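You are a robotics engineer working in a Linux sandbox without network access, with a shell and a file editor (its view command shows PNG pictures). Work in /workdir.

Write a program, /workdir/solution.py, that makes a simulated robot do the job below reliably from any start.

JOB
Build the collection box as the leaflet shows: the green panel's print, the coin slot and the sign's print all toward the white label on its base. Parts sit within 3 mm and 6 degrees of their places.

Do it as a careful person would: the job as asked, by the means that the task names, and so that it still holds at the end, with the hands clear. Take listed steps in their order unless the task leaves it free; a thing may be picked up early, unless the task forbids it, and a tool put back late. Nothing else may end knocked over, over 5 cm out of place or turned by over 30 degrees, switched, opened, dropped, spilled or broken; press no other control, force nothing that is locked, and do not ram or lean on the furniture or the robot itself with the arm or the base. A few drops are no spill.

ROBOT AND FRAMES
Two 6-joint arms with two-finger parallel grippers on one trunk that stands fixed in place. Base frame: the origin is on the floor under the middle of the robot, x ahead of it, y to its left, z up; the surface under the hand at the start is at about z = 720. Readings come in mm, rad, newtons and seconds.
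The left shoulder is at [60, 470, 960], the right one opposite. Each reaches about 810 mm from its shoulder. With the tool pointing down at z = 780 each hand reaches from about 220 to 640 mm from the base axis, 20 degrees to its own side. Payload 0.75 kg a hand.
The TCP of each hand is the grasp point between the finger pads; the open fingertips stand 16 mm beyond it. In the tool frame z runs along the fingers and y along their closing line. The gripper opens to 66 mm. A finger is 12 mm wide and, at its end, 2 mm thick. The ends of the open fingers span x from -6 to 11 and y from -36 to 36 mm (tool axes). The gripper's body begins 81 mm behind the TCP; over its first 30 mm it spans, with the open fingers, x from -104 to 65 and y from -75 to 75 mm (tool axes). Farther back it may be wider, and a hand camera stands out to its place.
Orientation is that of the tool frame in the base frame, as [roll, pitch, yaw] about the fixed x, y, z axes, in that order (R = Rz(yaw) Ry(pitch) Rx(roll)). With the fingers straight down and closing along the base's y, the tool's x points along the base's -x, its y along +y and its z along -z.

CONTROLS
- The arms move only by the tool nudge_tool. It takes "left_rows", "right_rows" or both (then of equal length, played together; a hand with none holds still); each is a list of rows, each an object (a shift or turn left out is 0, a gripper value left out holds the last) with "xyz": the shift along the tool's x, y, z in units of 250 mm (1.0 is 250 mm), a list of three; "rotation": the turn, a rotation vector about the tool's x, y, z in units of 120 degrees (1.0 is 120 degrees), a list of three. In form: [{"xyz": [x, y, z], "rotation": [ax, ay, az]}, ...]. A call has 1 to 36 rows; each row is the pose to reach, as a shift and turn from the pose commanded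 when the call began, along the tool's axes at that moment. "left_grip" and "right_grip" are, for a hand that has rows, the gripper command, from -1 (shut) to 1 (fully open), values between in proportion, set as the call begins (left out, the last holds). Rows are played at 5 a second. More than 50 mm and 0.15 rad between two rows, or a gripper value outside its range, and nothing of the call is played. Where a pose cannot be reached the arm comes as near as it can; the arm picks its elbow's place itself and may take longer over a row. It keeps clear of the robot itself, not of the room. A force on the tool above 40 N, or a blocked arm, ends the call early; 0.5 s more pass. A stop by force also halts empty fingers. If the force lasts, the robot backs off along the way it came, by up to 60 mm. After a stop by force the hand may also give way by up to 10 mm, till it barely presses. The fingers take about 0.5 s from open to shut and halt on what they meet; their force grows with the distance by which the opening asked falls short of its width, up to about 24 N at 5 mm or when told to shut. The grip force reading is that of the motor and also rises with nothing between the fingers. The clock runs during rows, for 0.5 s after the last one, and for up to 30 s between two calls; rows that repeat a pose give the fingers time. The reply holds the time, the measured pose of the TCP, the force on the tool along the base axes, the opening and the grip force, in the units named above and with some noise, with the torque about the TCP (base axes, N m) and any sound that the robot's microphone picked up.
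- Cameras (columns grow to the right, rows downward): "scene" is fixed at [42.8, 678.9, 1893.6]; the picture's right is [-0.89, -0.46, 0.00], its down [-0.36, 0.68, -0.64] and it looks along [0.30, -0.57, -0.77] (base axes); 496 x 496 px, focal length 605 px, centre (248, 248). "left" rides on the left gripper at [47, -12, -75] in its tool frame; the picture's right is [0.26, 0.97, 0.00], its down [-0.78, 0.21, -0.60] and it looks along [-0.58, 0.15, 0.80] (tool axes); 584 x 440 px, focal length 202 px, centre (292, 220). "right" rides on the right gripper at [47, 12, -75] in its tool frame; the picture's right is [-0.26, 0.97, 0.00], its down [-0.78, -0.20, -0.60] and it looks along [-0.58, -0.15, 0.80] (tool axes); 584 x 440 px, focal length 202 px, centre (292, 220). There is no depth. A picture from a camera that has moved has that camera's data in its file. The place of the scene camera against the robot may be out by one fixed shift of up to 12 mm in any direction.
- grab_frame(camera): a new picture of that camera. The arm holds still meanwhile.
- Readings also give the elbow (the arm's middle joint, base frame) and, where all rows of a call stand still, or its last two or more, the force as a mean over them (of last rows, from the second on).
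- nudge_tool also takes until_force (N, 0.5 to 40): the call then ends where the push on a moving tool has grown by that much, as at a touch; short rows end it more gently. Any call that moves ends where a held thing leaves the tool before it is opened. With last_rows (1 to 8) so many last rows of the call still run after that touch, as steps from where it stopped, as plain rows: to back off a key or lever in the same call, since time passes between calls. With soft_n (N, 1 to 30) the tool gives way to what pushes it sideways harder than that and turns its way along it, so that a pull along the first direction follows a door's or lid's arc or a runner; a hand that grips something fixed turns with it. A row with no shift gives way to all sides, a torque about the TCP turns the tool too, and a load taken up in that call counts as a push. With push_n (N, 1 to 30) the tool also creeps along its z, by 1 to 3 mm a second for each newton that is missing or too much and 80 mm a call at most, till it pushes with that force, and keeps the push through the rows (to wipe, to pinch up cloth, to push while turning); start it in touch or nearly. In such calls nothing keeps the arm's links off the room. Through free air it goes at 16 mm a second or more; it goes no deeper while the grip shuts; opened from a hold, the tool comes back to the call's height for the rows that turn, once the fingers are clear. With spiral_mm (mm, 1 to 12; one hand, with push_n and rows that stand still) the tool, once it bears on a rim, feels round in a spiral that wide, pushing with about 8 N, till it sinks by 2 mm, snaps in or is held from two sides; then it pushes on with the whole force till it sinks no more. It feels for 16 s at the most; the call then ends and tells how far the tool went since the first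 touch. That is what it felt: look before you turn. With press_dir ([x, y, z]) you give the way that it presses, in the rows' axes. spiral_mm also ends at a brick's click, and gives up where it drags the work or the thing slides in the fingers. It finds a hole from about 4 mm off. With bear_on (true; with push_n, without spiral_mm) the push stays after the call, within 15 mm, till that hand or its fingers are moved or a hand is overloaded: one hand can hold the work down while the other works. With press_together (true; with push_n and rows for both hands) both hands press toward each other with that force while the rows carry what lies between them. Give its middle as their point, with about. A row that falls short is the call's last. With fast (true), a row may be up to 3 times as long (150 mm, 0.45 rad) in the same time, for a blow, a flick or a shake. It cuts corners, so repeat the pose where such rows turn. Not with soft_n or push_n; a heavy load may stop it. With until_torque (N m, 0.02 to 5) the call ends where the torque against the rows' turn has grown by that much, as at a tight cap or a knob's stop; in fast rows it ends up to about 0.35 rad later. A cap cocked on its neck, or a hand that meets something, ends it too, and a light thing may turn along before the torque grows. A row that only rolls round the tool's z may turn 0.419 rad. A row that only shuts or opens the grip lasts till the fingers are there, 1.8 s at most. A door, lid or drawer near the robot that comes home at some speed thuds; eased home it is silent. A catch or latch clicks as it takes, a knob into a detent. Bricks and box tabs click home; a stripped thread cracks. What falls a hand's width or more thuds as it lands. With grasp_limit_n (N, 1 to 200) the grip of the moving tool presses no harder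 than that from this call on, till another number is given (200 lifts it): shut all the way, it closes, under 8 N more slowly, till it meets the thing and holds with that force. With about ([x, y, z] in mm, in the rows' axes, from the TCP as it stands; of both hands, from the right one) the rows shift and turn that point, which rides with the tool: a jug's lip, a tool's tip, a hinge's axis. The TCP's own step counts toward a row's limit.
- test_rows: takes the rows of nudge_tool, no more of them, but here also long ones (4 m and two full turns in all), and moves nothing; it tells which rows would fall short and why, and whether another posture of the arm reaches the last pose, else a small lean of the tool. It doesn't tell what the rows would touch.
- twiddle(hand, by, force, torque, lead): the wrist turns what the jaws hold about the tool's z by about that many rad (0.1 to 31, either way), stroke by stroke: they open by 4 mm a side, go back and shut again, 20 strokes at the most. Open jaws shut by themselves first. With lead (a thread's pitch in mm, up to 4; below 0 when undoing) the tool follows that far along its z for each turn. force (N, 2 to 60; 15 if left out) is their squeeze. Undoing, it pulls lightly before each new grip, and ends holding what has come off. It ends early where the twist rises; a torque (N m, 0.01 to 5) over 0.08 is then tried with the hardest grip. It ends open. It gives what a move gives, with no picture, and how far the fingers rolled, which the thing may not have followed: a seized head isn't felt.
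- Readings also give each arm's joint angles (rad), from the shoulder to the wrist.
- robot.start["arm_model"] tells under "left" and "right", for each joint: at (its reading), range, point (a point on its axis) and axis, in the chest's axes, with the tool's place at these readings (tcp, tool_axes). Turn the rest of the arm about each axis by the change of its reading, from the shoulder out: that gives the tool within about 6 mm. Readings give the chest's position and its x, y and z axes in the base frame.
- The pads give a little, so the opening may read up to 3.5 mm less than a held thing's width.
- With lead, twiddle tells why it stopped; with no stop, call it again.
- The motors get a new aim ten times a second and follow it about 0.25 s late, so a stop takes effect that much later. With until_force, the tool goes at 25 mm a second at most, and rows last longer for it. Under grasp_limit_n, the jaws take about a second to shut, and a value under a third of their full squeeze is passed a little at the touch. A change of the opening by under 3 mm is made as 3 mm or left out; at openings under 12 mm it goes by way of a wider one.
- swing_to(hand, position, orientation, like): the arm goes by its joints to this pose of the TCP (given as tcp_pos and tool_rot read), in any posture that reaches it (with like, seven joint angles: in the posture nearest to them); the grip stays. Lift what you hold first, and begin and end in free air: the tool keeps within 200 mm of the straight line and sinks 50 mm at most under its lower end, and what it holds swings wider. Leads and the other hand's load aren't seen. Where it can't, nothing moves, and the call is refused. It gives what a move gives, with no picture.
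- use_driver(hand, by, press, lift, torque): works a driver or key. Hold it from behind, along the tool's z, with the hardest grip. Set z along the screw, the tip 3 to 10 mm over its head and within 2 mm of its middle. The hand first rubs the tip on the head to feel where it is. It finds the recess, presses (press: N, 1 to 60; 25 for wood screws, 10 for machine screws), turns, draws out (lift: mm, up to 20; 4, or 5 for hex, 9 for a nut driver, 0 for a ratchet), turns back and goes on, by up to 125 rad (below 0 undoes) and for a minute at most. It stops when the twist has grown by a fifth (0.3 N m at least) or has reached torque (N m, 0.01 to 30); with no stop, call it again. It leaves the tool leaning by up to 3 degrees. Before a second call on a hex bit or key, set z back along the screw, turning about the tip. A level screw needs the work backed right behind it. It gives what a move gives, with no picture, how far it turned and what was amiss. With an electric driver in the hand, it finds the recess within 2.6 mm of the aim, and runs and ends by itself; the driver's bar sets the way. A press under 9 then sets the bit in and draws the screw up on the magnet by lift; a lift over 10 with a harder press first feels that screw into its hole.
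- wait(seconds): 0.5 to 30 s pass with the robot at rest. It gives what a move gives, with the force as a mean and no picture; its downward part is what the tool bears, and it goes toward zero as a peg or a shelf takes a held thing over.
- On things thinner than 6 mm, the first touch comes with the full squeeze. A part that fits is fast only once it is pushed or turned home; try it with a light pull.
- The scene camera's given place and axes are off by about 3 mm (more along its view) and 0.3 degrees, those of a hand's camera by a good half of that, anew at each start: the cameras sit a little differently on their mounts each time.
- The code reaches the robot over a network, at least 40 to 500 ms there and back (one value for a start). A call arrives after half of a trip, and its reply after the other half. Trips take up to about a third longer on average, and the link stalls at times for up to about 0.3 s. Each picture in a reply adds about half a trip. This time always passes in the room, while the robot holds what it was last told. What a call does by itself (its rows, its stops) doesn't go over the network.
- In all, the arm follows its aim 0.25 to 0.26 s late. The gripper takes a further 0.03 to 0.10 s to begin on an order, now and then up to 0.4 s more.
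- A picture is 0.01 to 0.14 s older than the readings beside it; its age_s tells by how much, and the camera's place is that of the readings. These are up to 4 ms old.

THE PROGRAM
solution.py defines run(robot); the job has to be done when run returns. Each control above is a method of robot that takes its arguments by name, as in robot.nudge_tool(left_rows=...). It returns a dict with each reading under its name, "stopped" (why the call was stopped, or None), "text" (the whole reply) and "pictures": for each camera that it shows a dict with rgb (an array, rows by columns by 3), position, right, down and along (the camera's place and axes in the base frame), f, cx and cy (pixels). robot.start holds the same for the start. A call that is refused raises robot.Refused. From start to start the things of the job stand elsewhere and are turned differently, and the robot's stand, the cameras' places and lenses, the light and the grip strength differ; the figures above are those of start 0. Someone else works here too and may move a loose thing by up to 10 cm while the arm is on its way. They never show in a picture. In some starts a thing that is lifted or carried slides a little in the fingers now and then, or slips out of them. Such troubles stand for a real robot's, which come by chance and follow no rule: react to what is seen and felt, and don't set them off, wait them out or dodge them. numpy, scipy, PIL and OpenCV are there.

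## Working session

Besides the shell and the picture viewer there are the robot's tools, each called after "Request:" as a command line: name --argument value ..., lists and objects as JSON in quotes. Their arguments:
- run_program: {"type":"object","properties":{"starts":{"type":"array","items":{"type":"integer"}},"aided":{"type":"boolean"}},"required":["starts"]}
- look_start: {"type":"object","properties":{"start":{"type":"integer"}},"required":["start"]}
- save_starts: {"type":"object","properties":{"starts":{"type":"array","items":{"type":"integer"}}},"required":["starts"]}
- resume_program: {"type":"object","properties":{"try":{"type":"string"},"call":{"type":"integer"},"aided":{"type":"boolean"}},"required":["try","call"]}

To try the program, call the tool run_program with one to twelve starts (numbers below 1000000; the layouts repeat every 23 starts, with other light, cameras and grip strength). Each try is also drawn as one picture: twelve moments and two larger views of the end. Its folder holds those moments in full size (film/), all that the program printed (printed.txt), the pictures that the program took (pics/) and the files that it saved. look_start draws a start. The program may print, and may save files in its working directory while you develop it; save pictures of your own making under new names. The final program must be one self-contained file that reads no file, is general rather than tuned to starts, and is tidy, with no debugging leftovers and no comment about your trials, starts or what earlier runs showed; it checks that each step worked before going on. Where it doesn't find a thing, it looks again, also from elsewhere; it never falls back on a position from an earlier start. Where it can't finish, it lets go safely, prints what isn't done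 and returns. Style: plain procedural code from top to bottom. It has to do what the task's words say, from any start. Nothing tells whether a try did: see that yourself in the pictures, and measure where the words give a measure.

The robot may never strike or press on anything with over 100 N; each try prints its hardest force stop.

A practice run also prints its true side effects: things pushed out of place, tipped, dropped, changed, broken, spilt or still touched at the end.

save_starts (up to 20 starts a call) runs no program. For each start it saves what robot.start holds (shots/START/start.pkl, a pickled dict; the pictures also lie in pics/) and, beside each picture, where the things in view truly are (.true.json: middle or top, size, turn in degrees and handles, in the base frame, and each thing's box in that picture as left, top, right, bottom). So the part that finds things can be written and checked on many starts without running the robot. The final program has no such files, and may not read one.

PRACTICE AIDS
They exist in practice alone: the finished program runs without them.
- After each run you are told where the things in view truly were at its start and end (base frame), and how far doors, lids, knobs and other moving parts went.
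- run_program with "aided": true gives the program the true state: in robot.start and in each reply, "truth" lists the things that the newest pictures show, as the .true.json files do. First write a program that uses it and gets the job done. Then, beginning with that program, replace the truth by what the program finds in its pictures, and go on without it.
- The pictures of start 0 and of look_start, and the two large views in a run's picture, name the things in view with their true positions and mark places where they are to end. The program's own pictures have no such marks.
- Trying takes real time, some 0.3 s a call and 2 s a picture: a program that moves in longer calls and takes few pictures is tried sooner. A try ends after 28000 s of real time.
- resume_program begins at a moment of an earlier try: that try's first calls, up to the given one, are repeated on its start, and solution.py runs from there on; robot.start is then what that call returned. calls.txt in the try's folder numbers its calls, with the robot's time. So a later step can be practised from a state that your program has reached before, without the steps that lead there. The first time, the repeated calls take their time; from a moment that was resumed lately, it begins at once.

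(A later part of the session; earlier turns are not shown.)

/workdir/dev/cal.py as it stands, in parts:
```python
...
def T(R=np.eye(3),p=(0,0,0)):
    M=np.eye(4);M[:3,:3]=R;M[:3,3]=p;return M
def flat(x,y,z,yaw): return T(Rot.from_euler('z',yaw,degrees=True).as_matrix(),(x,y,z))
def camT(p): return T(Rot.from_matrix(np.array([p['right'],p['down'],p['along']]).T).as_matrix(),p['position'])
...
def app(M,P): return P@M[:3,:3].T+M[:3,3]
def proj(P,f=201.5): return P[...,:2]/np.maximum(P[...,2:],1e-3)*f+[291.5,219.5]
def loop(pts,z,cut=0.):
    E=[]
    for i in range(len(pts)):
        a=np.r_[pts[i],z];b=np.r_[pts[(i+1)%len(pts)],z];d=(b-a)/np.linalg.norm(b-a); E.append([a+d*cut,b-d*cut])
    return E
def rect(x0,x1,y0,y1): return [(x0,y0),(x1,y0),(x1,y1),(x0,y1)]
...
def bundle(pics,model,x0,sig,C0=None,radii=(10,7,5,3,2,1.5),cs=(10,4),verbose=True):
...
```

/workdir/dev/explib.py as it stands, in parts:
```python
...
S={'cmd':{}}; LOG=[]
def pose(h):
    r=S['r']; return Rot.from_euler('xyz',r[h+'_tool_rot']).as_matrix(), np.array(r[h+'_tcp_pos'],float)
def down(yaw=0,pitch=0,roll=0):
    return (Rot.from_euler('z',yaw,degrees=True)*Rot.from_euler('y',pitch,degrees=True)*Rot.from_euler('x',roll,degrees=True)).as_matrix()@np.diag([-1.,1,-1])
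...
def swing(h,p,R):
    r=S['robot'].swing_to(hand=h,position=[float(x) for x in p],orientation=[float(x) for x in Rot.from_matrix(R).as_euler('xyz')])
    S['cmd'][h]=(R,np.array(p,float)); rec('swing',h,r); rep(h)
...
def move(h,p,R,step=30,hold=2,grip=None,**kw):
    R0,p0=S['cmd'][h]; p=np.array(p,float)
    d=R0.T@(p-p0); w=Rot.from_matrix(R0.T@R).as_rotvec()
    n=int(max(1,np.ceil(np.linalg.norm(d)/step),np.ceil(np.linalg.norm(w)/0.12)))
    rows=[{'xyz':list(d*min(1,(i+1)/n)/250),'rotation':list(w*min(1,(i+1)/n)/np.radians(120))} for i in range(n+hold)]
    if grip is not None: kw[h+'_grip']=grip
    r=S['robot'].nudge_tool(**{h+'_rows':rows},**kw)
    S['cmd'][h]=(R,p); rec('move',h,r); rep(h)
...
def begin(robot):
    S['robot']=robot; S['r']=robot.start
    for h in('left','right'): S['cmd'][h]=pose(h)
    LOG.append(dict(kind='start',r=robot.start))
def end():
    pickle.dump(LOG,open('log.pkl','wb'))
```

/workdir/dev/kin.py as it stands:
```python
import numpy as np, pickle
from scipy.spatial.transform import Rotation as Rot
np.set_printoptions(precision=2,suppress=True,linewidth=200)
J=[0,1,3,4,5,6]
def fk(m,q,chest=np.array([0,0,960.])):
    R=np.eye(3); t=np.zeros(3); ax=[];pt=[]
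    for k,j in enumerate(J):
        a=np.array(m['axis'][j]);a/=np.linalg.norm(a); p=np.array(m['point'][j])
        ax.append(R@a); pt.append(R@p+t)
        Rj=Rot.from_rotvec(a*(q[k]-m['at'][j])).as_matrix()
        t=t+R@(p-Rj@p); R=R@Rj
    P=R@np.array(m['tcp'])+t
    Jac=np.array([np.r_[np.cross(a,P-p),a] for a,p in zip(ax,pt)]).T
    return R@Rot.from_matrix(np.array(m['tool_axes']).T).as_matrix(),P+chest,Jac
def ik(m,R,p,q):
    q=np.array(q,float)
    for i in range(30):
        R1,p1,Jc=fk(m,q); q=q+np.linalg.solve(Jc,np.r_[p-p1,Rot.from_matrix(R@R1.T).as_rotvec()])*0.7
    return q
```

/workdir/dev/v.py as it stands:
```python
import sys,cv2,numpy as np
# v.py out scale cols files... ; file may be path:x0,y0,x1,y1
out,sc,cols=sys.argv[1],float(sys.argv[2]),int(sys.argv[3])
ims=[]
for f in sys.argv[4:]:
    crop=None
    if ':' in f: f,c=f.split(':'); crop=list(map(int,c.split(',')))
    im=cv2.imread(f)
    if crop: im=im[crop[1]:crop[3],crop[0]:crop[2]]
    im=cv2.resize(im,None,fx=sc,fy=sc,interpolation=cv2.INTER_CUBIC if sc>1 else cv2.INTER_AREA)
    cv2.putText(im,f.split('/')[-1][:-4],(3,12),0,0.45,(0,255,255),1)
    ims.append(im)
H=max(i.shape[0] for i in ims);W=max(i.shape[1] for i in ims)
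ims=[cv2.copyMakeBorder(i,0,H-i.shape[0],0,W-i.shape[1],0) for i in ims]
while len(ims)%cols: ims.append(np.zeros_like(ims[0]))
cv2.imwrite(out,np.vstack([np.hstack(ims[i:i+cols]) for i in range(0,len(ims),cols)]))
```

```bash
cd /workdir/dev; cat > a4.py <<'E'
from cal import *
import kin
L=pickle.load(open('../runs/007_start0/log.pkl','rb')); m=L[0]['r']['arm_model']['right']
sh=[e for e in L if e['kind']=='shot']
M=flat(518.4,-81.7,720,-53); E=loop(rect(-72,72,-72,72),24,7)[1:]+[[(-65,-72,24),(-32,-72,24)],[(32,-72,24),(65,-72,24)]]
for a in(-48,48):
    for b in(-48,48): E+=loop(rect(a-10.32,a+10.32,b-10.32,b+10.32),24,1.5)
E=app(M,np.array(E,float)); model=lambda x:(E,[(M,(-72,-72,0),(72,72,24))])
D=None;out=[]
for e in sh:
    c0=camT(e['pic'])
    x,C,obs,o=bundle([e['pic']],model,{'a':0},{'a':1},None if D is None else [c0@D],radii=(20,15,10,7,5,3,2,1.5) if D is None else (3,2,1.5),verbose=False)
    if D is None: D=np.linalg.inv(c0)@C[0]; r=e['r']; X=np.linalg.inv(T(Rot.from_euler('xyz',r['right_tool_rot']).as_matrix(),r['right_tcp_pos']))@c0
    r=e['r']; Tr=T(Rot.from_euler('xyz',r['right_tool_rot']).as_matrix(),r['right_tcp_pos']); Tc=T(*e['cmd']['right']); Xi=np.linalg.inv(X)
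    q=np.array(r['right_joint angles'])[kin.J]
    Ts=[Tc,Tr,c0@Xi,C[0]@Xi]
    out.append((e['tag'],np.array([(t@[0,0,100,1])[:3] for t in Ts]),np.array([kin.ik(m,t[:3,:3],t[:3,3],q) for t in Ts])*1000))
pickle.dump(out,open('a4.pkl','wb'))
f=lambda a:' '.join('%5.1f'%v for v in a)
for t,P,Q in out:
    P=P-out[0][1];Q=Q-out[0][2]
    print('%4s cmd %s | read %s | true-read %s | true-camread %s | qread %s'%(t,f(P[0]),f(P[1]),f(P[3]-P[1]),f(P[3]-P[2]),f(Q[1])))
E
python3 a4.py
```

```text
 rep cmd   0.0   0.0   0.0 | read   0.0   0.0   0.0 | true-read   0.0   0.0   0.0 | true-camread   0.0   0.0   0.0 | qread   0.0   0.0   0.0   0.0   0.0   0.0
 rep cmd   0.0   0.0   0.0 | read  -2.5   0.6  -1.2 | true-read   0.0  -0.0  -0.1 | true-camread  -0.2  -0.1   0.3 | qread   3.9   3.2  -1.5   0.5   4.6   0.7
 rep cmd   0.0   0.0   0.0 | read  -1.7   0.1  -0.8 | true-read   0.1  -0.1   0.1 | true-camread  -0.1  -0.2   0.1 | qread   2.0  -1.0   4.7   0.8  -1.9  -3.3
 rep cmd   0.0   0.0   0.0 | read   0.2  -0.2  -0.8 | true-read  -0.1  -0.1   0.0 | true-camread  -0.1  -0.2   0.3 | qread  -1.0   3.2  -2.9   0.8   1.6   0.7
 rep cmd   0.0   0.0   0.0 | read  -1.4   1.9  -0.9 | true-read  -0.1  -0.2   0.2 | true-camread  -0.3  -0.0  -0.0 | qread   0.4   3.6  -3.3   7.8   1.1  -3.5
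 rep cmd   0.0   0.0   0.0 | read  -1.9   0.5  -1.4 | true-read   0.1  -0.1   0.1 | true-camread  -0.2  -0.2   0.2 | qread   2.9   2.3   0.9   0.6   0.9  -0.3
 rnd cmd   0.1  -0.1   0.0 | read  -0.7   0.8  -1.1 | true-read   0.0  -0.2   0.2 | true-camread  -0.3  -0.2   0.1 | qread   1.0   6.5  -7.9   2.0   6.1  -2.8
 rnd cmd   0.1  -0.5   0.0 | read   0.0  -0.6  -1.7 | true-read   0.0  -0.2   0.2 | true-camread  -0.1  -0.2   0.4 | qread  -0.8   3.5  -0.2  -0.2  -1.0  -4.7
 rnd cmd   1.3   0.9   0.0 | read  -0.4   2.0  -1.8 | true-read  -0.4  -0.3  -0.1 | true-camread   0.5   0.7   1.4 | qread  -0.1   7.9  -8.0   6.6   1.9   0.5
 rnd cmd  -1.3  -0.6   0.0 | read  -3.4  -1.0  -1.3 | true-read   0.0  -0.1  -0.1 | true-camread  -0.2  -0.0   0.3 | qread   3.6  -3.0  10.2  -1.0  -1.4  -0.1
 rnd cmd  -2.3  -0.2   0.0 | read  -4.2   0.5  -0.6 | true-read  -0.2   0.0   0.2 | true-camread  -0.1   0.0   0.1 | qread   5.9  -6.6  14.3   0.8  -5.8   4.6
 rnd cmd  -0.7  -0.5   0.0 | read  -3.1  -1.5  -2.6 | true-read   0.3  -0.2   0.3 | true-camread  -0.1  -0.2   0.3 | qread   0.9  -0.7  10.8   1.8  -3.2  -2.8
 rnd cmd   0.4   1.0  -0.0 | read  -1.3   1.1  -1.0 | true-read   0.1  -0.1   0.1 | true-camread  -0.1  -0.0   0.1 | qread   2.3   4.4  -4.4   1.7   3.8   2.7
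 rnd cmd   1.4  -0.7   0.0 | read  -0.9  -1.0  -2.2 | true-read   0.0   0.0   0.1 | true-camread   0.0   0.1   0.1 | qread  -4.5   0.1   7.8   7.8  -6.5  -5.4
 rnd cmd   0.9   0.1   0.0 | read  -0.9  -0.2  -2.3 | true-read  -0.1   0.0   0.0 | true-camread  -0.1  -0.3   0.4 | qread  -0.2   5.3  -1.5   2.0   0.8  -2.0
 rnd cmd  -0.9  -0.5   0.0 | read  -2.8  -2.0  -1.1 | true-read   0.1  -0.0   0.2 | true-camread  -0.3  -0.2   0.3 | qread   0.6  -3.6  10.6   0.4  -0.7  -5.6
down cmd   0.0   0.0   0.0 | read  -1.7   1.4  -0.7 | true-read  -0.2  -0.1   0.2 | true-camread  -0.2   0.1   0.3 | qread  -0.7   1.8  -0.8   9.2   0.9  -1.1
down cmd   0.0  -0.0  -0.5 | read  -2.1   1.0  -1.6 | true-read  -0.1  -0.1   0.4 | true-camread  -0.2  -0.1   0.1 | qread  -0.8   1.1   3.7   9.2  -2.9  -1.2
down cmd   0.0  -0.0  -1.0 | read  -2.4   0.3  -2.7 | true-read   0.2   0.0   0.2 | true-camread  -0.0   0.2  -0.0 | qread  -0.6   3.1   4.1   7.9  -2.6  -0.6
down cmd   0.0  -0.0  -1.5 | read  -2.8  -0.4  -4.3 | true-read  -0.1   0.1   0.3 | true-camread  -0.2  -0.2   0.1 | qread  -1.7   4.5   7.3   8.8  -5.4  -3.1
down cmd   0.0  -0.0  -2.0 | read  -2.8  -0.4  -4.4 | true-read  -0.0   0.2   0.4 | true-camread  -0.2  -0.2   0.1 | qread  -1.7   4.6   7.4   8.8  -5.7  -3.1
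down cmd   0.0  -0.0  -2.5 | read  -2.5  -1.2  -5.7 | true-read   0.1   0.0   0.1 | true-camread  -0.2   0.1   0.0 | qread  -1.6   6.7   8.4   5.7  -7.5  -1.7
down cmd   0.0  -0.0  -3.0 | read  -2.4  -1.4  -6.1 | true-read  -0.1   0.1   0.2 | true-camread  -0.2   0.1   0.1 | qread  -2.0   7.0   9.1   5.6  -8.6  -3.1
down cmd  -0.0  -0.0  -3.5 | read  -2.4  -1.4  -6.1 | true-read  -0.1   0.1   0.2 | true-camread  -0.2   0.1   0.1 | qread  -2.0   7.0   9.1   5.6  -8.6  -3.1
down cmd   0.0  -0.0  -4.0 | read  -2.3  -1.3  -6.2 | true-read  -0.1   0.2   0.2 | true-camread  -0.3   0.1   0.1 | qread  -2.0   7.6   8.4   5.6  -8.4  -3.1
down cmd   0.0  -0.0  -4.5 | read  -2.3  -1.1  -7.2 | true-read   0.1   0.1  -0.0 | true-camread  -0.2   0.0   0.2 | qread  -1.7   9.5   8.5   5.6 -10.4  -2.8
down cmd   0.0  -0.0  -5.0 | read  -2.3  -1.1  -7.2 | true-read   0.1   0.1  -0.0 | true-camread  -0.2   0.0   0.2 | qread  -1.7   9.5   8.5   5.6 -10.4  -2.8
down cmd   0.0  -0.0  -5.5 | read  -2.0  -0.9  -8.5 | true-read  -0.1  -0.0   0.2 | true-camread   0.0  -0.1   0.2 | qread  -1.8  12.6   7.5   5.6 -12.5  -2.9
down cmd   0.0  -0.0  -6.0 | read  -2.3  -0.9 -10.1 | true-read   0.1  -0.2   0.2 | true-camread  -0.1  -0.0  -0.0 | qread  -1.8  16.2   6.8   6.4 -13.5  -3.3
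  j0 cmd   0.0   0.0   0.0 | read  -2.3  -1.2  -2.7 | true-read  -0.1  -0.0   0.0 | true-camread  -0.2  -0.1   0.3 | qread   0.3   2.1   5.9   1.8  -1.2  -3.4
  j0 cmd  -0.3   0.4   0.0 | read  -2.3  -1.2  -2.7 | true-read  -0.1  -0.0   0.1 | true-camread  -0.2  -0.2   0.4 | qread   0.3   2.1   5.9   1.8  -1.2  -3.4
  j0 cmd  -0.7   0.8   0.0 | read  -2.3  -1.2  -2.7 | true-read  -0.1  -0.0   0.1 | true-camread  -0.2  -0.2   0.3 | qread   0.3   2.1   5.9   1.8  -1.2  -3.4
  j0 cmd  -1.0   1.1   0.0 | read  -2.5  -1.3  -2.9 | true-read   0.0  -0.0   0.1 | true-camread  -0.1  -0.2   0.3 | qread  -0.0   3.6   3.8   2.6   1.3  -4.0
  j0 cmd  -1.4   1.5   0.0 | read  -2.5  -1.3  -2.9 | true-read  -0.0  -0.0   0.1 | true-camread  -0.2  -0.2   0.3 | qread  -0.0   3.6   3.8   2.6   1.3  -4.0
  j0 cmd  -1.7   1.9   0.0 | read  -2.5  -1.3  -2.9 | true-read  -0.0  -0.0   0.1 | true-camread  -0.2  -0.2   0.3 | qread  -0.0   3.6   3.8   2.6   1.3  -4.0
  j0 cmd  -2.0   2.3   0.0 | read  -2.5  -1.5  -3.5 | true-read  -0.1   0.0   0.2 | true-camread  -0.2  -0.1   0.1 | qread   0.8   4.8   4.0   0.6   0.8  -2.4
  j0 cmd  -2.4   2.7   0.0 | read  -2.7  -1.2  -4.0 | true-read  -0.1   0.3   0.1 | true-camread  -0.1  -0.1   0.2 | qread   0.4   4.9   5.4   2.6  -1.6  -3.6
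  j0 cmd  -2.7   3.0   0.0 | read  -2.7  -1.0  -4.0 | true-read  -0.1   0.1   0.1 | true-camread  -0.1  -0.1   0.2 | qread   0.7   5.4   4.6   2.6  -1.3  -5.3
  j0 cmd  -3.1   3.4   0.0 | read  -2.3  -0.4  -4.3 | true-read  -0.4  -0.2   0.1 | true-camread  -0.1  -0.1   0.2 | qread   0.8   5.9   4.6   2.8  -4.1  -5.2
  j0 cmd  -3.4   3.8   0.0 | read  -2.3  -0.4  -4.4 | true-read  -0.4  -0.2   0.2 | true-camread  -0.1  -0.1   0.2 | qread   0.8   6.1   4.7   2.8  -4.3  -5.2
  j3 cmd   0.0   0.0   0.0 | read  -2.4   1.5  -1.3 | true-read   0.2  -0.0   0.1 | true-camread  -0.3  -0.1   0.3 | qread   1.8   0.1   4.5   6.2  -3.7   0.5
  j3 cmd  -0.3   0.3   0.0 | read  -2.4   1.4  -1.5 | true-read   0.2   0.1   0.3 | true-camread  -0.3  -0.1   0.3 | qread   1.7   0.2   5.1   6.2  -4.4   0.4
  j3 cmd  -0.6   0.6   0.0 | read  -2.4   1.4  -1.5 | true-read   0.2   0.1   0.3 | true-camread  -0.3  -0.1   0.4 | qread   1.7   0.2   5.1   6.2  -4.4   0.4
  j3 cmd  -0.8   0.9   0.0 | read  -2.4   1.4  -1.5 | true-read   0.2   0.1   0.3 | true-camread  -0.3  -0.1   0.4 | qread   1.7   0.2   5.1   6.2  -4.4   0.4
  j3 cmd  -1.1   1.2   0.0 | read  -2.4   1.4  -1.5 | true-read   0.2   0.1   0.3 | true-camread  -0.3  -0.1   0.4 | qread   1.7   0.2   5.1   6.2  -4.4   0.4
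  j3 cmd  -1.4   1.6   0.0 | read  -2.4   1.4  -1.5 | true-read   0.2   0.1   0.3 | true-camread  -0.3  -0.1   0.4 | qread   1.7   0.2   5.1   6.2  -4.4   0.4
  j3 cmd  -1.7   1.9   0.0 | read  -3.3   2.5  -1.4 | true-read   0.2  -0.0   0.2 | true-camread  -0.2   0.1   0.4 | qread   1.6   1.4   2.5  11.6  -1.8  -1.8
  j3 cmd  -1.9   2.2   0.0 | read  -3.3   2.4  -1.4 | true-read   0.2   0.1   0.2 | true-camread  -0.2   0.1   0.4 | qread   1.4   1.2   2.9  11.6  -2.0  -1.9
  j3 cmd  -2.2   2.5   0.0 | read  -3.3   2.5  -1.4 | true-read   0.2  -0.0   0.2 | true-camread  -0.2   0.1   0.4 | qread   1.6   1.4   2.5  11.6  -1.8  -1.8
  j4 cmd   0.0   0.0   0.0 | read  -1.7   0.2  -1.6 | true-read  -0.0  -0.1   0.0 | true-camread  -0.2  -0.0   0.2 | qread   2.5  -1.6   8.7  -0.0  -7.1  -0.4
  j4 cmd  -0.3  -0.3   0.0 | read  -1.7   0.2  -1.6 | true-read  -0.0  -0.1   0.0 | true-camread  -0.2  -0.0   0.2 | qread   2.5  -1.6   8.7  -0.0  -7.1  -0.4
  j4 cmd  -0.7  -0.6   0.0 | read  -4.0  -1.6  -3.7 | true-read  -0.3   0.0  -0.0 | true-camread   0.1   0.3   0.1 | qread   1.0  -0.1  13.7   3.6  -5.2  -5.3
  j4 cmd  -1.0  -0.9   0.0 | read  -6.7  -4.5  -5.9 | true-read  -0.3   0.1   0.2 | true-camread  -0.2  -0.1   0.1 | qread   1.1   5.8  11.0   2.2   7.2  -3.9
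  j4 cmd  -1.3  -1.2   0.0 | read  -6.7  -4.5  -5.9 | true-read  -0.3   0.1   0.1 | true-camread  -0.2  -0.1  -0.0 | qread   1.1   5.8  11.0   2.2   7.2  -3.9
  j4 cmd  -1.7  -1.5   0.0 | read  -6.7  -4.5  -5.9 | true-read  -0.3   0.1   0.1 | true-camread  -0.2  -0.1  -0.0 | qread   1.1   5.8  11.0   2.2   7.2  -3.9
  j4 cmd  -2.0  -1.8   0.0 | read  -6.7  -4.5  -5.9 | true-read  -0.3   0.1   0.2 | true-camread  -0.2  -0.1  -0.0 | qread   1.1   5.8  11.0   2.2   7.2  -3.9
  j4 cmd  -2.3  -2.1   0.0 | read  -6.7  -4.5  -5.9 | true-read  -0.3   0.1   0.2 | true-camread  -0.2  -0.1   0.0 | qread   1.1   5.8  11.0   2.2   7.2  -3.9
  j4 cmd  -2.7  -2.4   0.0 | read  -6.7  -4.4  -5.9 | true-read  -0.2   0.1   0.2 | true-camread  -0.1  -0.0   0.1 | qread   1.3   6.0  10.6   2.2   7.3  -3.7
  j1 cmd   0.0   0.0   0.0 | read  -1.0   1.0  -0.6 | true-read  -0.2   0.1   0.1 | true-camread  -0.1  -0.0   0.1 | qread   2.8   0.6   1.1   0.0  -1.7   1.8
  j1 cmd   0.6   0.6   2.0 | read  -1.1   1.0  -0.6 | true-read  -0.2   0.1   0.1 | true-camread  -0.1  -0.1   0.1 | qread   2.9   0.3   1.5   0.0  -1.9   1.9
  j1 cmd   1.2   1.1   4.1 | read  -2.9  -0.0  -0.6 | true-read   0.0  -0.2   0.2 | true-camread  -0.3  -0.1  -0.1 | qread   1.6  -0.3   2.8   3.8   3.6  -0.8
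  j1 cmd   1.9   1.7   6.1 | read  -2.6  -0.1  -0.9 | true-read   0.0  -0.1  -0.8 | true-camread  -0.2   0.0   0.0 | qread   1.4  -0.3   3.8   3.4   1.7  -2.9
  j1 cmd   2.5   2.2   8.2 | read  -3.5  -1.2  -1.9 | true-read  -0.1   0.1   0.2 | true-camread  -0.2   0.0   0.1 | qread   1.4  -0.0   7.0   2.6   1.8  -2.6
  j1 cmd   3.1   2.7  10.2 | read  -2.9  -0.7  -1.8 | true-read  -0.2   0.1   0.0 | true-camread  -0.3   0.0   0.0 | qread   1.7  -1.5   9.3   2.0  -3.2  -2.1
  j1 cmd   3.6   3.3  12.3 | read  -3.7  -1.3  -1.8 | true-read  -0.1   0.0   0.1 | true-camread  -0.2   0.1   0.1 | qread   1.6  -0.9   8.2   2.6   1.4  -2.5
  j1 cmd   4.2   3.8  14.4 | read  -2.6  -1.0  -1.8 | true-read  -0.2  -0.1   0.1 | true-camread   0.1  -0.1  -0.0 | qread   1.5  -1.2   8.8   1.0  -2.5  -0.9
  j1 cmd   4.8   4.3  16.4 | read  -3.4  -1.8  -1.8 | true-read  -0.2   0.0   0.1 | true-camread  -0.1  -0.1   0.2 | qread   1.6  -0.6   7.6   0.6   2.4  -1.7
  j1 cmd   5.4   4.8  18.5 | read  -1.1   1.3   2.2 | true-read   0.1  -0.1   0.1 | true-camread  -0.2  -0.3  -0.0 | qread   2.3  -8.9   8.4   2.0  -5.6  -1.4
  j1 cmd   6.0   5.3  20.6 | read  -1.7   0.8   2.6 | true-read   0.2  -0.1   0.0 | true-camread  -0.2  -0.2  -0.1 | qread   1.8  -9.5   8.0   3.2  -1.9  -2.4
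  j2 cmd   0.0   0.0   0.0 | read  -2.8   0.9  -3.1 | true-read  -0.2   0.1   0.4 | true-camread  -0.1   0.1   0.1 | qread   1.2   2.0   7.5   7.1  -6.8   0.6
  j2 cmd   1.2   1.1   1.1 | read  -5.0  -0.8  -4.1 | true-read  -0.0   0.1   0.2 | true-camread  -0.1  -0.0   0.1 | qread   0.9   4.7   6.2   8.1   2.2  -0.2
  j2 cmd   2.4   2.2   2.2 | read  -2.8  -1.0  -3.2 | true-read   0.5   0.4   0.1 | true-camread  -0.3   0.0   0.2 | qread   0.4   6.0   0.6   3.4   4.0  -1.9
  j2 cmd   3.7   3.3   3.4 | read  -1.7  -0.0  -2.5 | true-read  -0.1  -0.1   0.1 | true-camread  -0.1  -0.1   0.2 | qread   0.6   5.8  -1.7   2.8   2.3  -1.5
  j2 cmd   4.9   4.4   4.5 | read  -0.9   0.5  -1.8 | true-read  -0.0   0.1   0.2 | true-camread  -0.2  -0.1   0.1 | qread   0.8   6.2  -5.0   2.0   3.4  -1.0
  j2 cmd   6.1   5.4   5.7 | read   0.5   2.0  -1.1 | true-read   0.0  -0.1   0.3 | true-camread  -0.1  -0.2   0.1 | qread   0.7   8.7 -12.0   2.8   4.4  -1.4
  j2 cmd   7.3   6.5   6.8 | read   1.2   2.6  -0.2 | true-read   0.2   0.1   0.2 | true-camread  -0.4  -0.2   0.1 | qread   1.1   8.6 -15.0   2.0   5.7  -0.7
  j2 cmd   8.5   7.6   8.0 | read   2.9   4.0   0.5 | true-read  -0.0   0.1   0.2 | true-camread  -0.2  -0.0   0.3 | qread   0.4  11.6 -23.1   2.8   7.2  -1.6
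  j2 cmd   9.7   8.7   9.1 | read   4.4   5.2   0.3 | true-read   0.1   0.1   0.3 | true-camread  -0.2   0.0   0.5 | qread   0.9  13.3 -25.5   1.8   2.9  -0.7
```

```bash
cd /workdir; sed -n '1,/^def run/p' dev/e4.py | head -n -1 > dev/explib2.py; cat > dev/e5.py <<'E'
def foot(R,p): return p+R[:,2]*70
def run(robot):
    begin(robot); S['quiet']=True; out={}
    try:
        swing('left',[300,250,950],down(-20))
        P=np.array([400,-70,900.]); R=down(45); swing('right',P,R)
        def now(): return foot(*pose('right'))
        # still rows
        a=[]
        for i in range(8): move('right',P,R,hold=1); a.append(now())
        print('still',np.round(np.diff(a,axis=0),1).tolist())
        # open-loop descents
        for name,dz,nrows,n in[('0.5x1',.5,1,24),('1x1',1,1,20),('1x4',1,4,20),('2x1',2,1,16),('2x6',2,6,16),('4x2',4,2,12),('4x10',4,10,12)]:
            move('right',P+[0,0,20],R); move('right',P,R,step=4); a=[now()]
            for i in range(1,n+1):
                move('right',P-[0,0,dz*i],R,step=dz/nrows+1e-6,hold=0); a.append(now())
            a=np.array(a); d=np.diff(a,axis=0)[3:]; u=np.array([[.65,.76,0],[-.76,.65,0],[0,0,1]])
            print(name,'step sd',np.round((d@u.T).std(0),2),'pos sd',np.round((a[3:]@u.T).std(0),2))
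            print('   rad',np.round((a-a[0])@u[0],1).tolist()); print('   tan',np.round((a-a[0])@u[1],1).tolist())
        # integral feedback
        rng=np.random.default_rng(1)
        for g in(.5,1):
            for t in range(4):
                move('right',P+[0,0,20],R); move('right',P,R,step=4); tgt=now()+rng.normal(size=3)*[1.5,1.5,0]; es=[]
                for i in range(12):
                    move('right',S['cmd']['right'][1]+g*(tgt-now()),R,hold=0); es.append(np.linalg.norm((tgt-now())[:2]))
                print('gain',g,np.round(es,1).tolist())
    finally: end()
E
cat dev/explib.py dev/explib2.py dev/e5.py > solution.py
```

```text
(no output)
```

Request:
run_program --starts '[0]'

```text
start 0: the program ran to its end; ended at 346 s after 256 calls; force stops 0; side effects: none; picture: runs/008_start0/film.png
truly, at the start (base frame, mm): collection box base middle [518.0, -82.0, 732.0], turned -53.0 degrees; grooved post middle [325.0, -234.0, 784.0], turned 105.0 degrees; grooved post middle [340.0, -292.0, 784.0], turned -165.0 degrees; grooved post middle [356.0, -350.0, 784.0], turned 105.0 degrees; grooved post middle [371.0, -408.0, 784.0], turned 15.0 degrees; front panel middle [511.0, -339.0, 775.0], turned -82.0 degrees; side pane middle [529.0, -462.0, 775.0], turned -82.0 degrees; back panel middle [600.0, -326.0, 775.0], turned -82.0 degrees; side pane middle [614.0, -449.0, 775.0], turned -82.0 degrees; slotted lid middle [469.0, 123.0, 738.0], turned -92.0 degrees; egg-shaped sign middle [441.0, 325.0, 776.0], turned -54.0 degrees; post block middle [348.0, -321.0, 733.0], turned -75.0 degrees; panel block middle [562.0, -394.0, 730.0], turned -82.0 degrees; cross arm middle [540.0, -600.0, 771.0], turned 0.0 degrees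; branch stand middle [540.0, -600.0, 759.0], turned -90.0 degrees; candelabrum stem middle [470.0, -685.0, 772.0], turned -90.0 degrees
truly, at the end (base frame, mm): collection box base middle [518.0, -82.0, 732.0], turned -53.0 degrees; grooved post middle [325.0, -234.0, 784.0], turned 105.0 degrees; grooved post middle [340.0, -292.0, 784.0], turned -165.0 degrees; grooved post middle [356.0, -350.0, 784.0], turned 105.0 degrees; grooved post middle [371.0, -408.0, 784.0], turned 15.0 degrees; front panel middle [511.0, -339.0, 775.0], turned -82.0 degrees; side pane middle [529.0, -462.0, 775.0], turned -82.0 degrees; back panel middle [600.0, -326.0, 775.0], turned -82.0 degrees; side pane middle [614.0, -449.0, 775.0], turned -82.0 degrees; slotted lid middle [469.0, 123.0, 738.0], turned -92.0 degrees; egg-shaped sign middle [441.0, 325.0, 776.0], turned -54.0 degrees; sign block middle [443.0, 326.0, 729.0], turned -54.0 degrees; post block middle [348.0, -321.0, 733.0], turned -75.0 degrees; panel block middle [562.0, -394.0, 730.0], turned -82.0 degrees; collection box leaflet middle [757.0, 171.0, 853.0], turned -88.0 degrees; rooster cart leaflet middle [771.0, -270.0, 853.0], turned 90.0 degrees
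[0.0, 0.0, 0.0], [0.0, 0.0, 0.0], [0.0, 0.0, 0.0]]
0.5x1 step sd [0.36 0.08 0.62] pos sd [0.45 0.07 3.46]
   rad [0.0, 0.0, -0.8, -0.8, -0.4, -0.4, -1.2, -1.2, -2.1, -2.1, -1.9, -1.8, -1.8, -1.4, -1.5, -1.2, -1.4, -1.4, -1.1, -1.5, -1.9, -1.4, -1.4, -1.4, -1.4]
   tan [0.0, 0.0, -0.2, -0.2, -0.2, -0.2, -0.3, -0.3, -0.2, -0.2, -0.2, -0.1, -0.1, -0.2, -0.3, -0.1, -0.1, -0.1, -0.2, -0.2, -0.2, -0.2, -0.2, -0.2, -0.3]
1x1 step sd [0.44 0.12 0.57] pos sd [0.47 0.11 3.64]
   rad [0.0, 0.4, 0.9, 1.1, 0.2, 0.3, 1.3, 1.3, 1.3, 1.0, 0.6, 0.2, -0.2, -0.1, 0.6, 0.5, 0.5, 0.8, 0.6, 1.1, 1.2]
   tan [0.0, -0.0, -0.1, -0.1, -0.2, -0.2, -0.2, -0.2, -0.2, -0.3, -0.1, -0.0, 0.0, 0.0, -0.1, -0.4, -0.3, -0.2, -0.1, -0.1, -0.2]
1x4 step sd [0.39 0.16 0.66] pos sd [0.7  0.13 2.79]
   rad [0.0, -0.9, -1.5, -1.9, -2.7, -2.4, -2.4, -2.0, -1.5, -1.9, -1.3, -1.5, -1.9, -2.1, -1.4, -1.0, -0.8, -0.9, -0.7, -0.2, -0.2]
   tan [0.0, 0.3, 0.3, 0.2, 0.4, 0.3, 0.3, 0.3, -0.1, 0.1, 0.0, 0.3, 0.1, 0.1, 0.0, 0.3, -0.0, 0.0, 0.1, 0.1, 0.1]
2x1 step sd [0.4  0.17 0.95] pos sd [0.47 0.14 6.83]
   rad [0.0, 1.0, 1.7, 1.6, 1.1, 1.2, 1.7, 2.1, 2.2, 2.6, 2.5, 2.7, 2.1, 1.7, 2.4, 1.8, 1.8]
   tan [0.0, -0.2, -0.2, -0.3, -0.0, 0.0, -0.1, -0.2, -0.3, 0.0, -0.1, -0.2, -0.3, -0.2, -0.0, -0.3, -0.4]
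2x6 step sd [0.63 0.15 0.98] pos sd [0.68 0.11 7.05]
   rad [0.0, 0.3, 1.3, 0.9, 1.5, 2.2, 2.8, 3.3, 3.2, 2.3, 2.5, 2.4, 3.3, 2.6, 3.4, 2.3, 2.3]
   tan [0.0, -0.0, -0.0, -0.0, -0.1, -0.2, -0.1, -0.0, -0.1, 0.0, -0.1, -0.2, -0.3, 0.0, -0.3, -0.3, -0.3]
4x2 step sd [0.84 0.14 0.65] pos sd [ 0.56  0.18 11.48]
   rad [0.0, 1.7, 1.3, 1.8, 0.1, 0.5, 0.6, 0.8, 1.0, 1.2, 1.1, -0.3, 0.8]
   tan [0.0, 0.1, 0.0, -0.1, 0.1, 0.0, 0.0, -0.1, -0.4, -0.4, -0.4, -0.3, -0.2]
4x10 step sd [0.71 0.2  0.69] pos sd [ 0.47  0.16 11.01]
   rad [0.0, 0.4, -0.4, 1.0, 1.0, 1.1, 2.2, 0.7, 0.7, 1.6, 1.8, 1.4, 1.7]
   tan [0.0, 0.0, 0.2, -0.3, -0.3, -0.2, -0.5, -0.3, -0.1, -0.3, -0.4, -0.7, -0.4]
gain 0.5 [1.3, 2.2, 2.2, 0.7, 1.1, 1.1, 1.1, 1.1, 1.1, 1.1, 1.8, 2.6]
gain 0.5 [2.3, 2.4, 2.4, 1.3, 1.9, 2.0, 0.3, 1.1, 2.7, 2.1, 1.6, 1.1]
gain 0.5 [1.5, 1.5, 1.5, 2.5, 2.7, 1.4, 1.5, 0.5, 1.1, 1.2, 2.7, 2.1]
gain 0.5 [0.4, 0.4, 0.4, 0.4, 0.4, 0.4, 0.4, 1.0, 1.2, 1.2, 0.2, 0.2]
gain 1 [0.8, 0.8, 1.3, 2.5, 1.1, 1.3, 4.4, 2.0, 4.0, 1.5, 4.3, 1.6]
gain 1 [0.9, 0.9, 1.5, 0.6, 1.2, 1.3, 1.7, 1.6, 0.9, 3.1, 0.6, 0.9]
gain 1 [0.8, 2.1, 1.5, 0.6, 1.8, 3.2, 1.0, 5.2, 1.7, 4.3, 1.0, 3.4]
gain 1 [2.0, 2.3, 1.6, 0.2, 0.1, 0.2, 0.2, 0.8, 1.6, 1.2, 1.0, 3.7]
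```

```bash
cd /workdir
cd dev; cat > a5.py <<'E'
from cal import *
tiles=[]
for s in range(23):
    d=pickle.load(open(f'../shots/{s}/start.pkl','rb')); o=[]
    for h in('left','right'):
        X=np.linalg.inv(T(Rot.from_euler('xyz',d[h+'_tool_rot']).as_matrix(),d[h+'_tcp_pos']))@camT(d['pictures'][h])
        if s==0: globals()['X0'+h]=X
        o.append(X[:3,3]); o.append(np.degrees(Rot.from_matrix(X[:3,:3]@globals()['X0'+h][:3,:3].T).as_rotvec()))
    if s<8: print(s,*o)
    if s<12: tiles.append(cv2.resize(d['pictures']['right']['rgb'][140:240,200:400,::-1],None,fx=2,fy=2))
cv2.imwrite('m.png',np.vstack([np.hstack(tiles[i:i+4]) for i in(0,4,8)]))
ims=[pickle.load(open(f'../shots/{s}/start.pkl','rb'))['pictures'][h]['rgb'][...,::-1] for s,h in zip(range(3,23),['left','right']*10)]
cv2.imwrite('m2.png',cv2.resize(np.vstack([np.hstack([i[:330] for i in ims[i:i+4]]) for i in range(0,20,4)]),None,fx=.7,fy=.7,interpolation=cv2.INTER_AREA))
E
python3 a5.py
```

```text
0 [ 47.08 -11.24 -76.1 ] [0. 0. 0.] [ 47.13  12.75 -76.19] [0. 0. 0.]
1 [ 46.93 -11.39 -76.02] [-0.08 -0.12  0.04] [ 47.04  12.85 -76.49] [-0.09 -0.06  0.11]
2 [ 46.74 -11.01 -75.9 ] [0.09 0.01 0.14] [ 46.93  12.89 -76.17] [ 0.07 -0.01  0.23]
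3 [ 46.85 -11.19 -75.76] [ 0.   -0.12  0.07] [ 47.17  13.08 -75.93] [ 0.06 -0.07  0.06]
4 [ 46.86 -11.14 -75.96] [ 0.06 -0.06  0.05] [ 47.13  13.04 -76.14] [ 0.07 -0.13  0.17]
5 [ 46.76 -10.99 -76.41] [-0.01 -0.06  0.1 ] [ 47.18  12.67 -76.19] [ 0.05 -0.11  0.12]
6 [ 46.64 -11.49 -75.94] [-0.05  0.04  0.05] [ 47.2   13.27 -76.3 ] [ 0.05 -0.01  0.16]
7 [ 46.84 -10.9  -75.78] [ 0.05 -0.01  0.11] [ 46.93  13.06 -76.36] [ 0.11 -0.08  0.12]
```

View /workdir/dev/m.png

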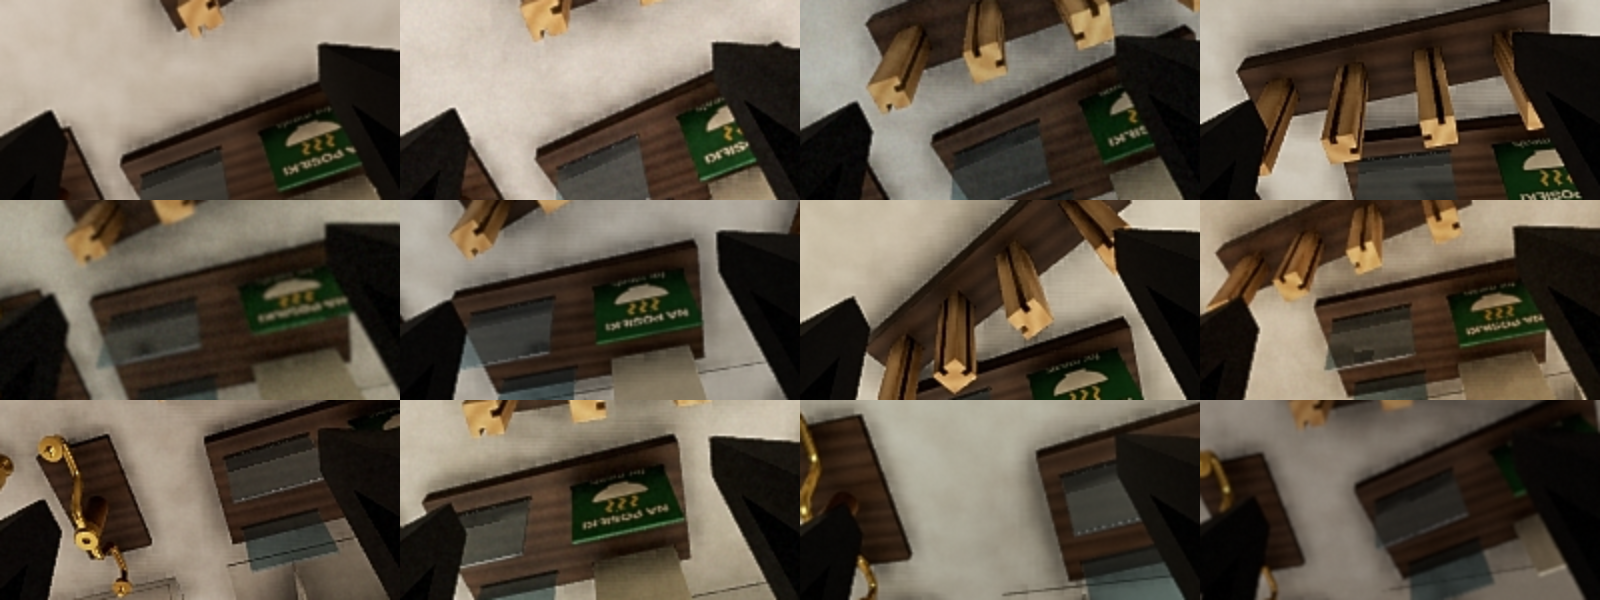

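View /workdir/dev/m2.png

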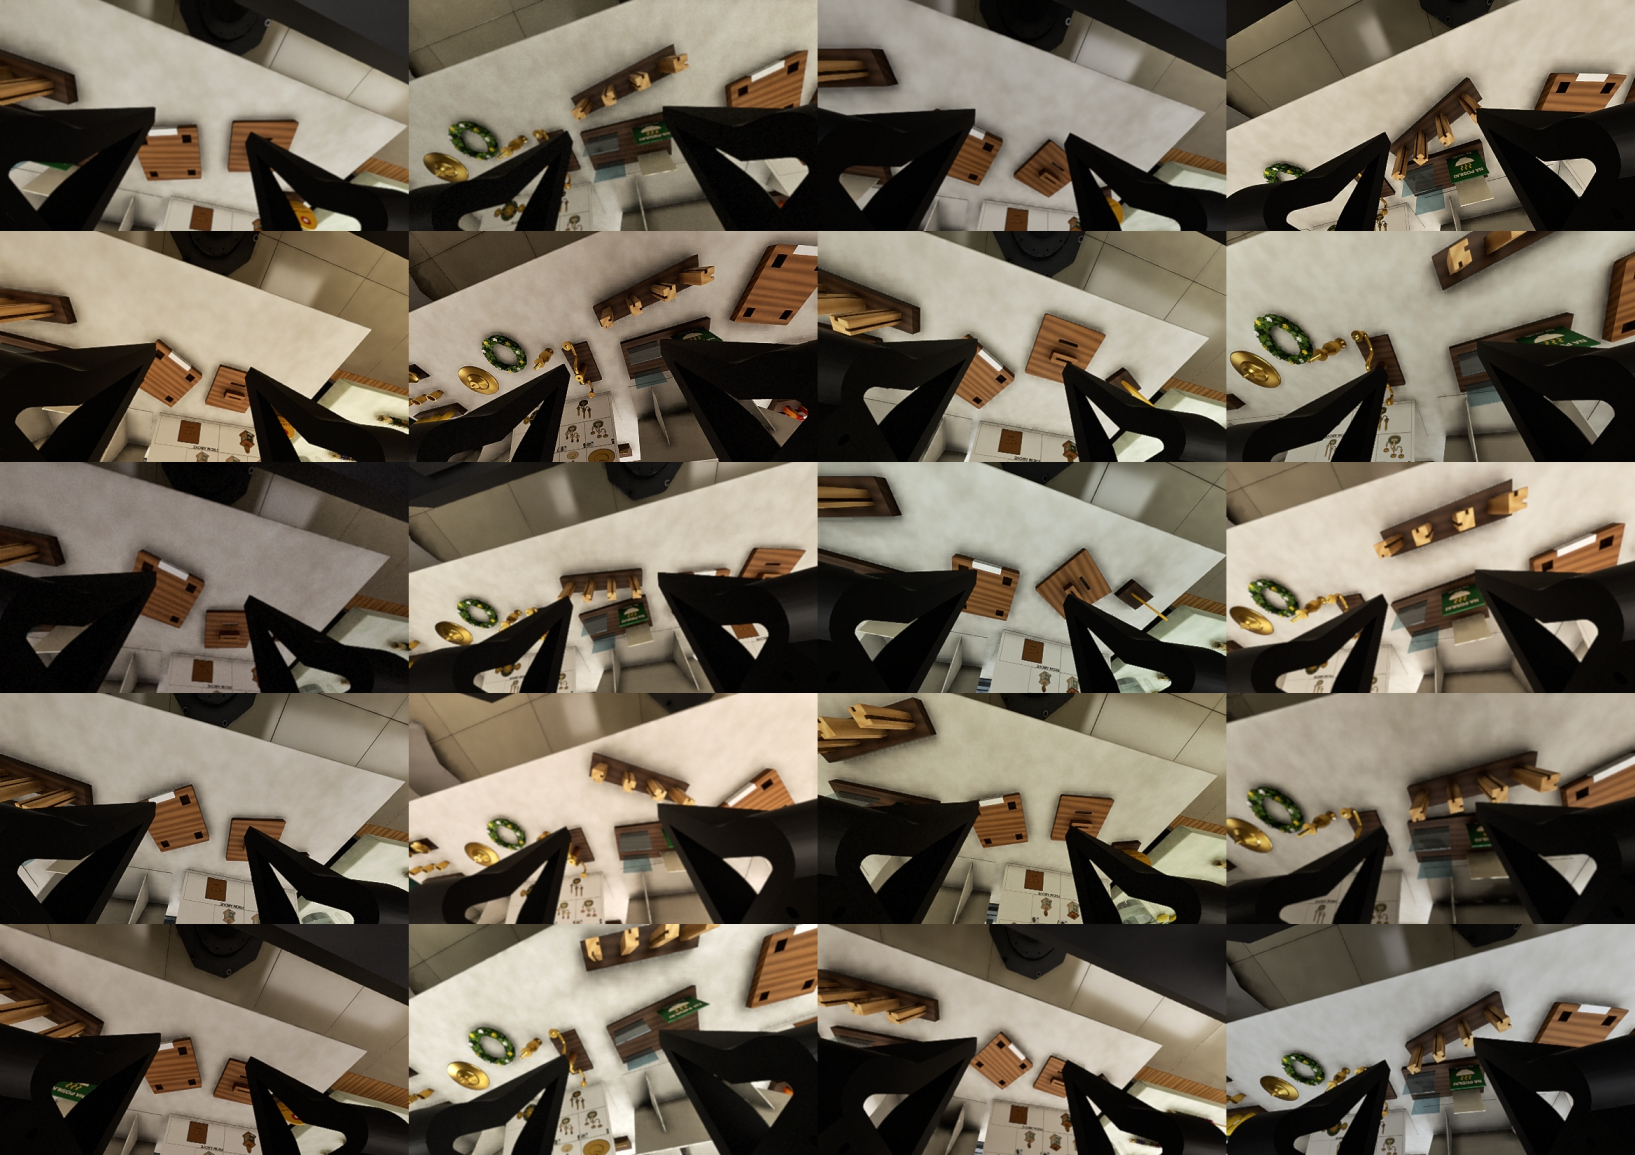

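```bash
cd /workdir/dev; cat > c_fing.py <<'E'
from cal import *
import cal
L=pickle.load(open('../runs/006_start0/log.pkl','rb')); sh=[e for e in L if e['kind']=='shot']
st=L[0]['r']
X={h:np.linalg.inv(T(Rot.from_euler('xyz',st[h+'_tool_rot']).as_matrix(),st[h+'_tcp_pos']))@camT(st['pictures'][h]) for h in('left','right')}
views=[(e['h'],e['r'][e['h']+'_finger_gap'],e['pic']['rgb']) for e in sh]+[(h,66,st['pictures'][h]['rgb']) for h in X]
print([(i,v[0][0],v[1]) for i,v in enumerate(views)])
# space carving in finger frame
xs,ys,zs=np.arange(-40,40,.7),np.arange(-3,60,.7),np.arange(-70,22,.7)
G=np.stack(np.meshgrid(xs,ys,zs,indexing='ij'),-1).reshape(-1,3).astype(np.float32)
bad=np.zeros(len(G),int); seen=np.zeros(len(G),int)
for h,g,rgb in views:
    a=rgb.astype(int); free=((a.max(2)>105)|((a[...,0]-a[...,2])>22)).astype(np.uint8)
    free[230:]&=cv2.erode(free,np.ones((5,5)))[230:]
    n,l=cv2.connectedComponents(free); big=np.isin(l,np.unique(l[:150][free[:150]>0]))&(free>0)
    big=cv2.erode(big.astype(np.uint8),np.ones((5,5)))>0
    for s in(1,-1):
        P=G*[1,s,1]+[0,s*g/2,0]; Pc=app(np.linalg.inv(X[h]),P); u=proj(Pc).round().astype(int); ok=(Pc[:,2]>5)&(u[:,0]>=0)&(u[:,0]<584)&(u[:,1]>=0)&(u[:,1]<440)
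        bad[ok]+=big[u[ok,1],u[ok,0]]; seen+=ok
V=((bad==0)&(seen>20)).reshape(len(xs),len(ys),len(zs))
for z in range(20,-70,-6):
    k=np.argmin(abs(zs-z)); i,j=np.nonzero(V[:,:,k])
    if len(i): print(z,'x %.0f %.0f y %.0f %.0f'%(xs[i].min(),xs[i].max(),ys[j].min(),ys[j].max()), 'xmax by y',[(y,round(xs[np.nonzero(V[:,np.argmin(abs(ys-y)),k])[0].max()]) ) for y in(1,5,10,15,20,30,40) if V[:,np.argmin(abs(ys-y)),k].any()])
E
python3 c_fing.py; python3 v.py m.png 1.5 2 s10.png:0,130,584,440 s17.png:0,130,584,440 s3.png:0,130,584,440 s29.png:0,130,584,440;  python3 -c "
import cv2,numpy as np
i=cv2.imread('m.png');cv2.imwrite('m.png',(255*(i/255)**.5).astype(np.uint8))"
```

```text
[(0, 'r', 43.0), (1, 'r', 19.3), (2, 'r', 19.1), (3, 'r', 19.1), (4, 'l', 66.0), (5, 'l', 66.0), (6, 'r', 19.1), (7, 'l', 66.0), (8, 'r', 19.1), (9, 'r', 19.1), (10, 'r', 28.1), (11, 'r', 27.8), (12, 'r', 13.7), (13, 'r', 13.7), (14, 'r', 13.7), (15, 'r', 27.6), (16, 'l', 52.9), (17, 'l', 52.9), (18, 'l', 52.6), (19, 'l', 21.8), (20, 'l', 21.8), (21, 'r', 27.6), (22, 'r', 27.6), (23, 'r', 27.6), (24, 'l', 21.8), (25, 'r', 27.6), (26, 'l', 52.6), (27, 'l', 52.6), (28, 'l', 3.0), (29, 'l', 3.0), (30, 'r', 27.6), (31, 'r', 27.6), (32, 'l', 66), (33, 'r', 66)]
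20 x -40 -0 y 8 59 xmax by y [(10, -1), (15, -3), (20, -6), (30, -13), (40, -19)]
14 x -40 3 y 7 59 xmax by y [(10, 2), (15, 0), (20, -3), (30, -11), (40, -17)]
8 x -40 6 y 5 59 xmax by y [(10, 6), (15, 3), (20, -1), (30, -8), (40, -13)]
2 x -40 10 y 4 59 xmax by y [(5, 9), (10, 8), (15, 5), (20, 2), (30, -5), (40, -11)]
-4 x -40 13 y 1 59 xmax by y [(5, 12), (10, 10), (15, 8), (20, 5), (30, -1), (40, -8)]
-10 x -40 15 y 2 59 xmax by y [(5, 14), (10, 12), (15, 10), (20, 8), (30, 1), (40, -5)]
-16 x -40 17 y 1 59 xmax by y [(1, 17), (5, 15), (10, 14), (15, 13), (20, 10), (30, 3), (40, 0)]
-22 x -40 18 y 1 59 xmax by y [(1, 18), (5, 17), (10, 16), (15, 15), (20, 13), (30, 6), (40, 4)]
-28 x -40 20 y 1 59 xmax by y [(1, 20), (5, 20), (10, 18), (15, 17), (20, 15), (30, 9), (40, 9)]
-34 x -40 23 y 2 59 xmax by y [(5, 22), (10, 21), (15, 20), (20, 17), (30, 14), (40, 12)]
-40 x -40 24 y 3 59 xmax by y [(5, 24), (10, 22), (15, 21), (20, 20), (30, 19), (40, 10)]
-46 x -40 25 y 3 59 xmax by y [(5, 25), (10, 24), (15, 23), (20, 23), (30, 22), (40, 6)]
-52 x -40 29 y 4 59 xmax by y [(5, 23), (10, 27), (15, 28), (20, 28), (30, 22), (40, 1)]
-58 x -40 34 y 5 59 xmax by y [(5, 34), (10, 32), (15, 30), (20, 27), (30, 16), (40, 1)]
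-64 x -40 34 y 5 59 xmax by y [(5, 22), (10, 31), (15, 27), (20, 21), (30, 15), (40, 10)]
```

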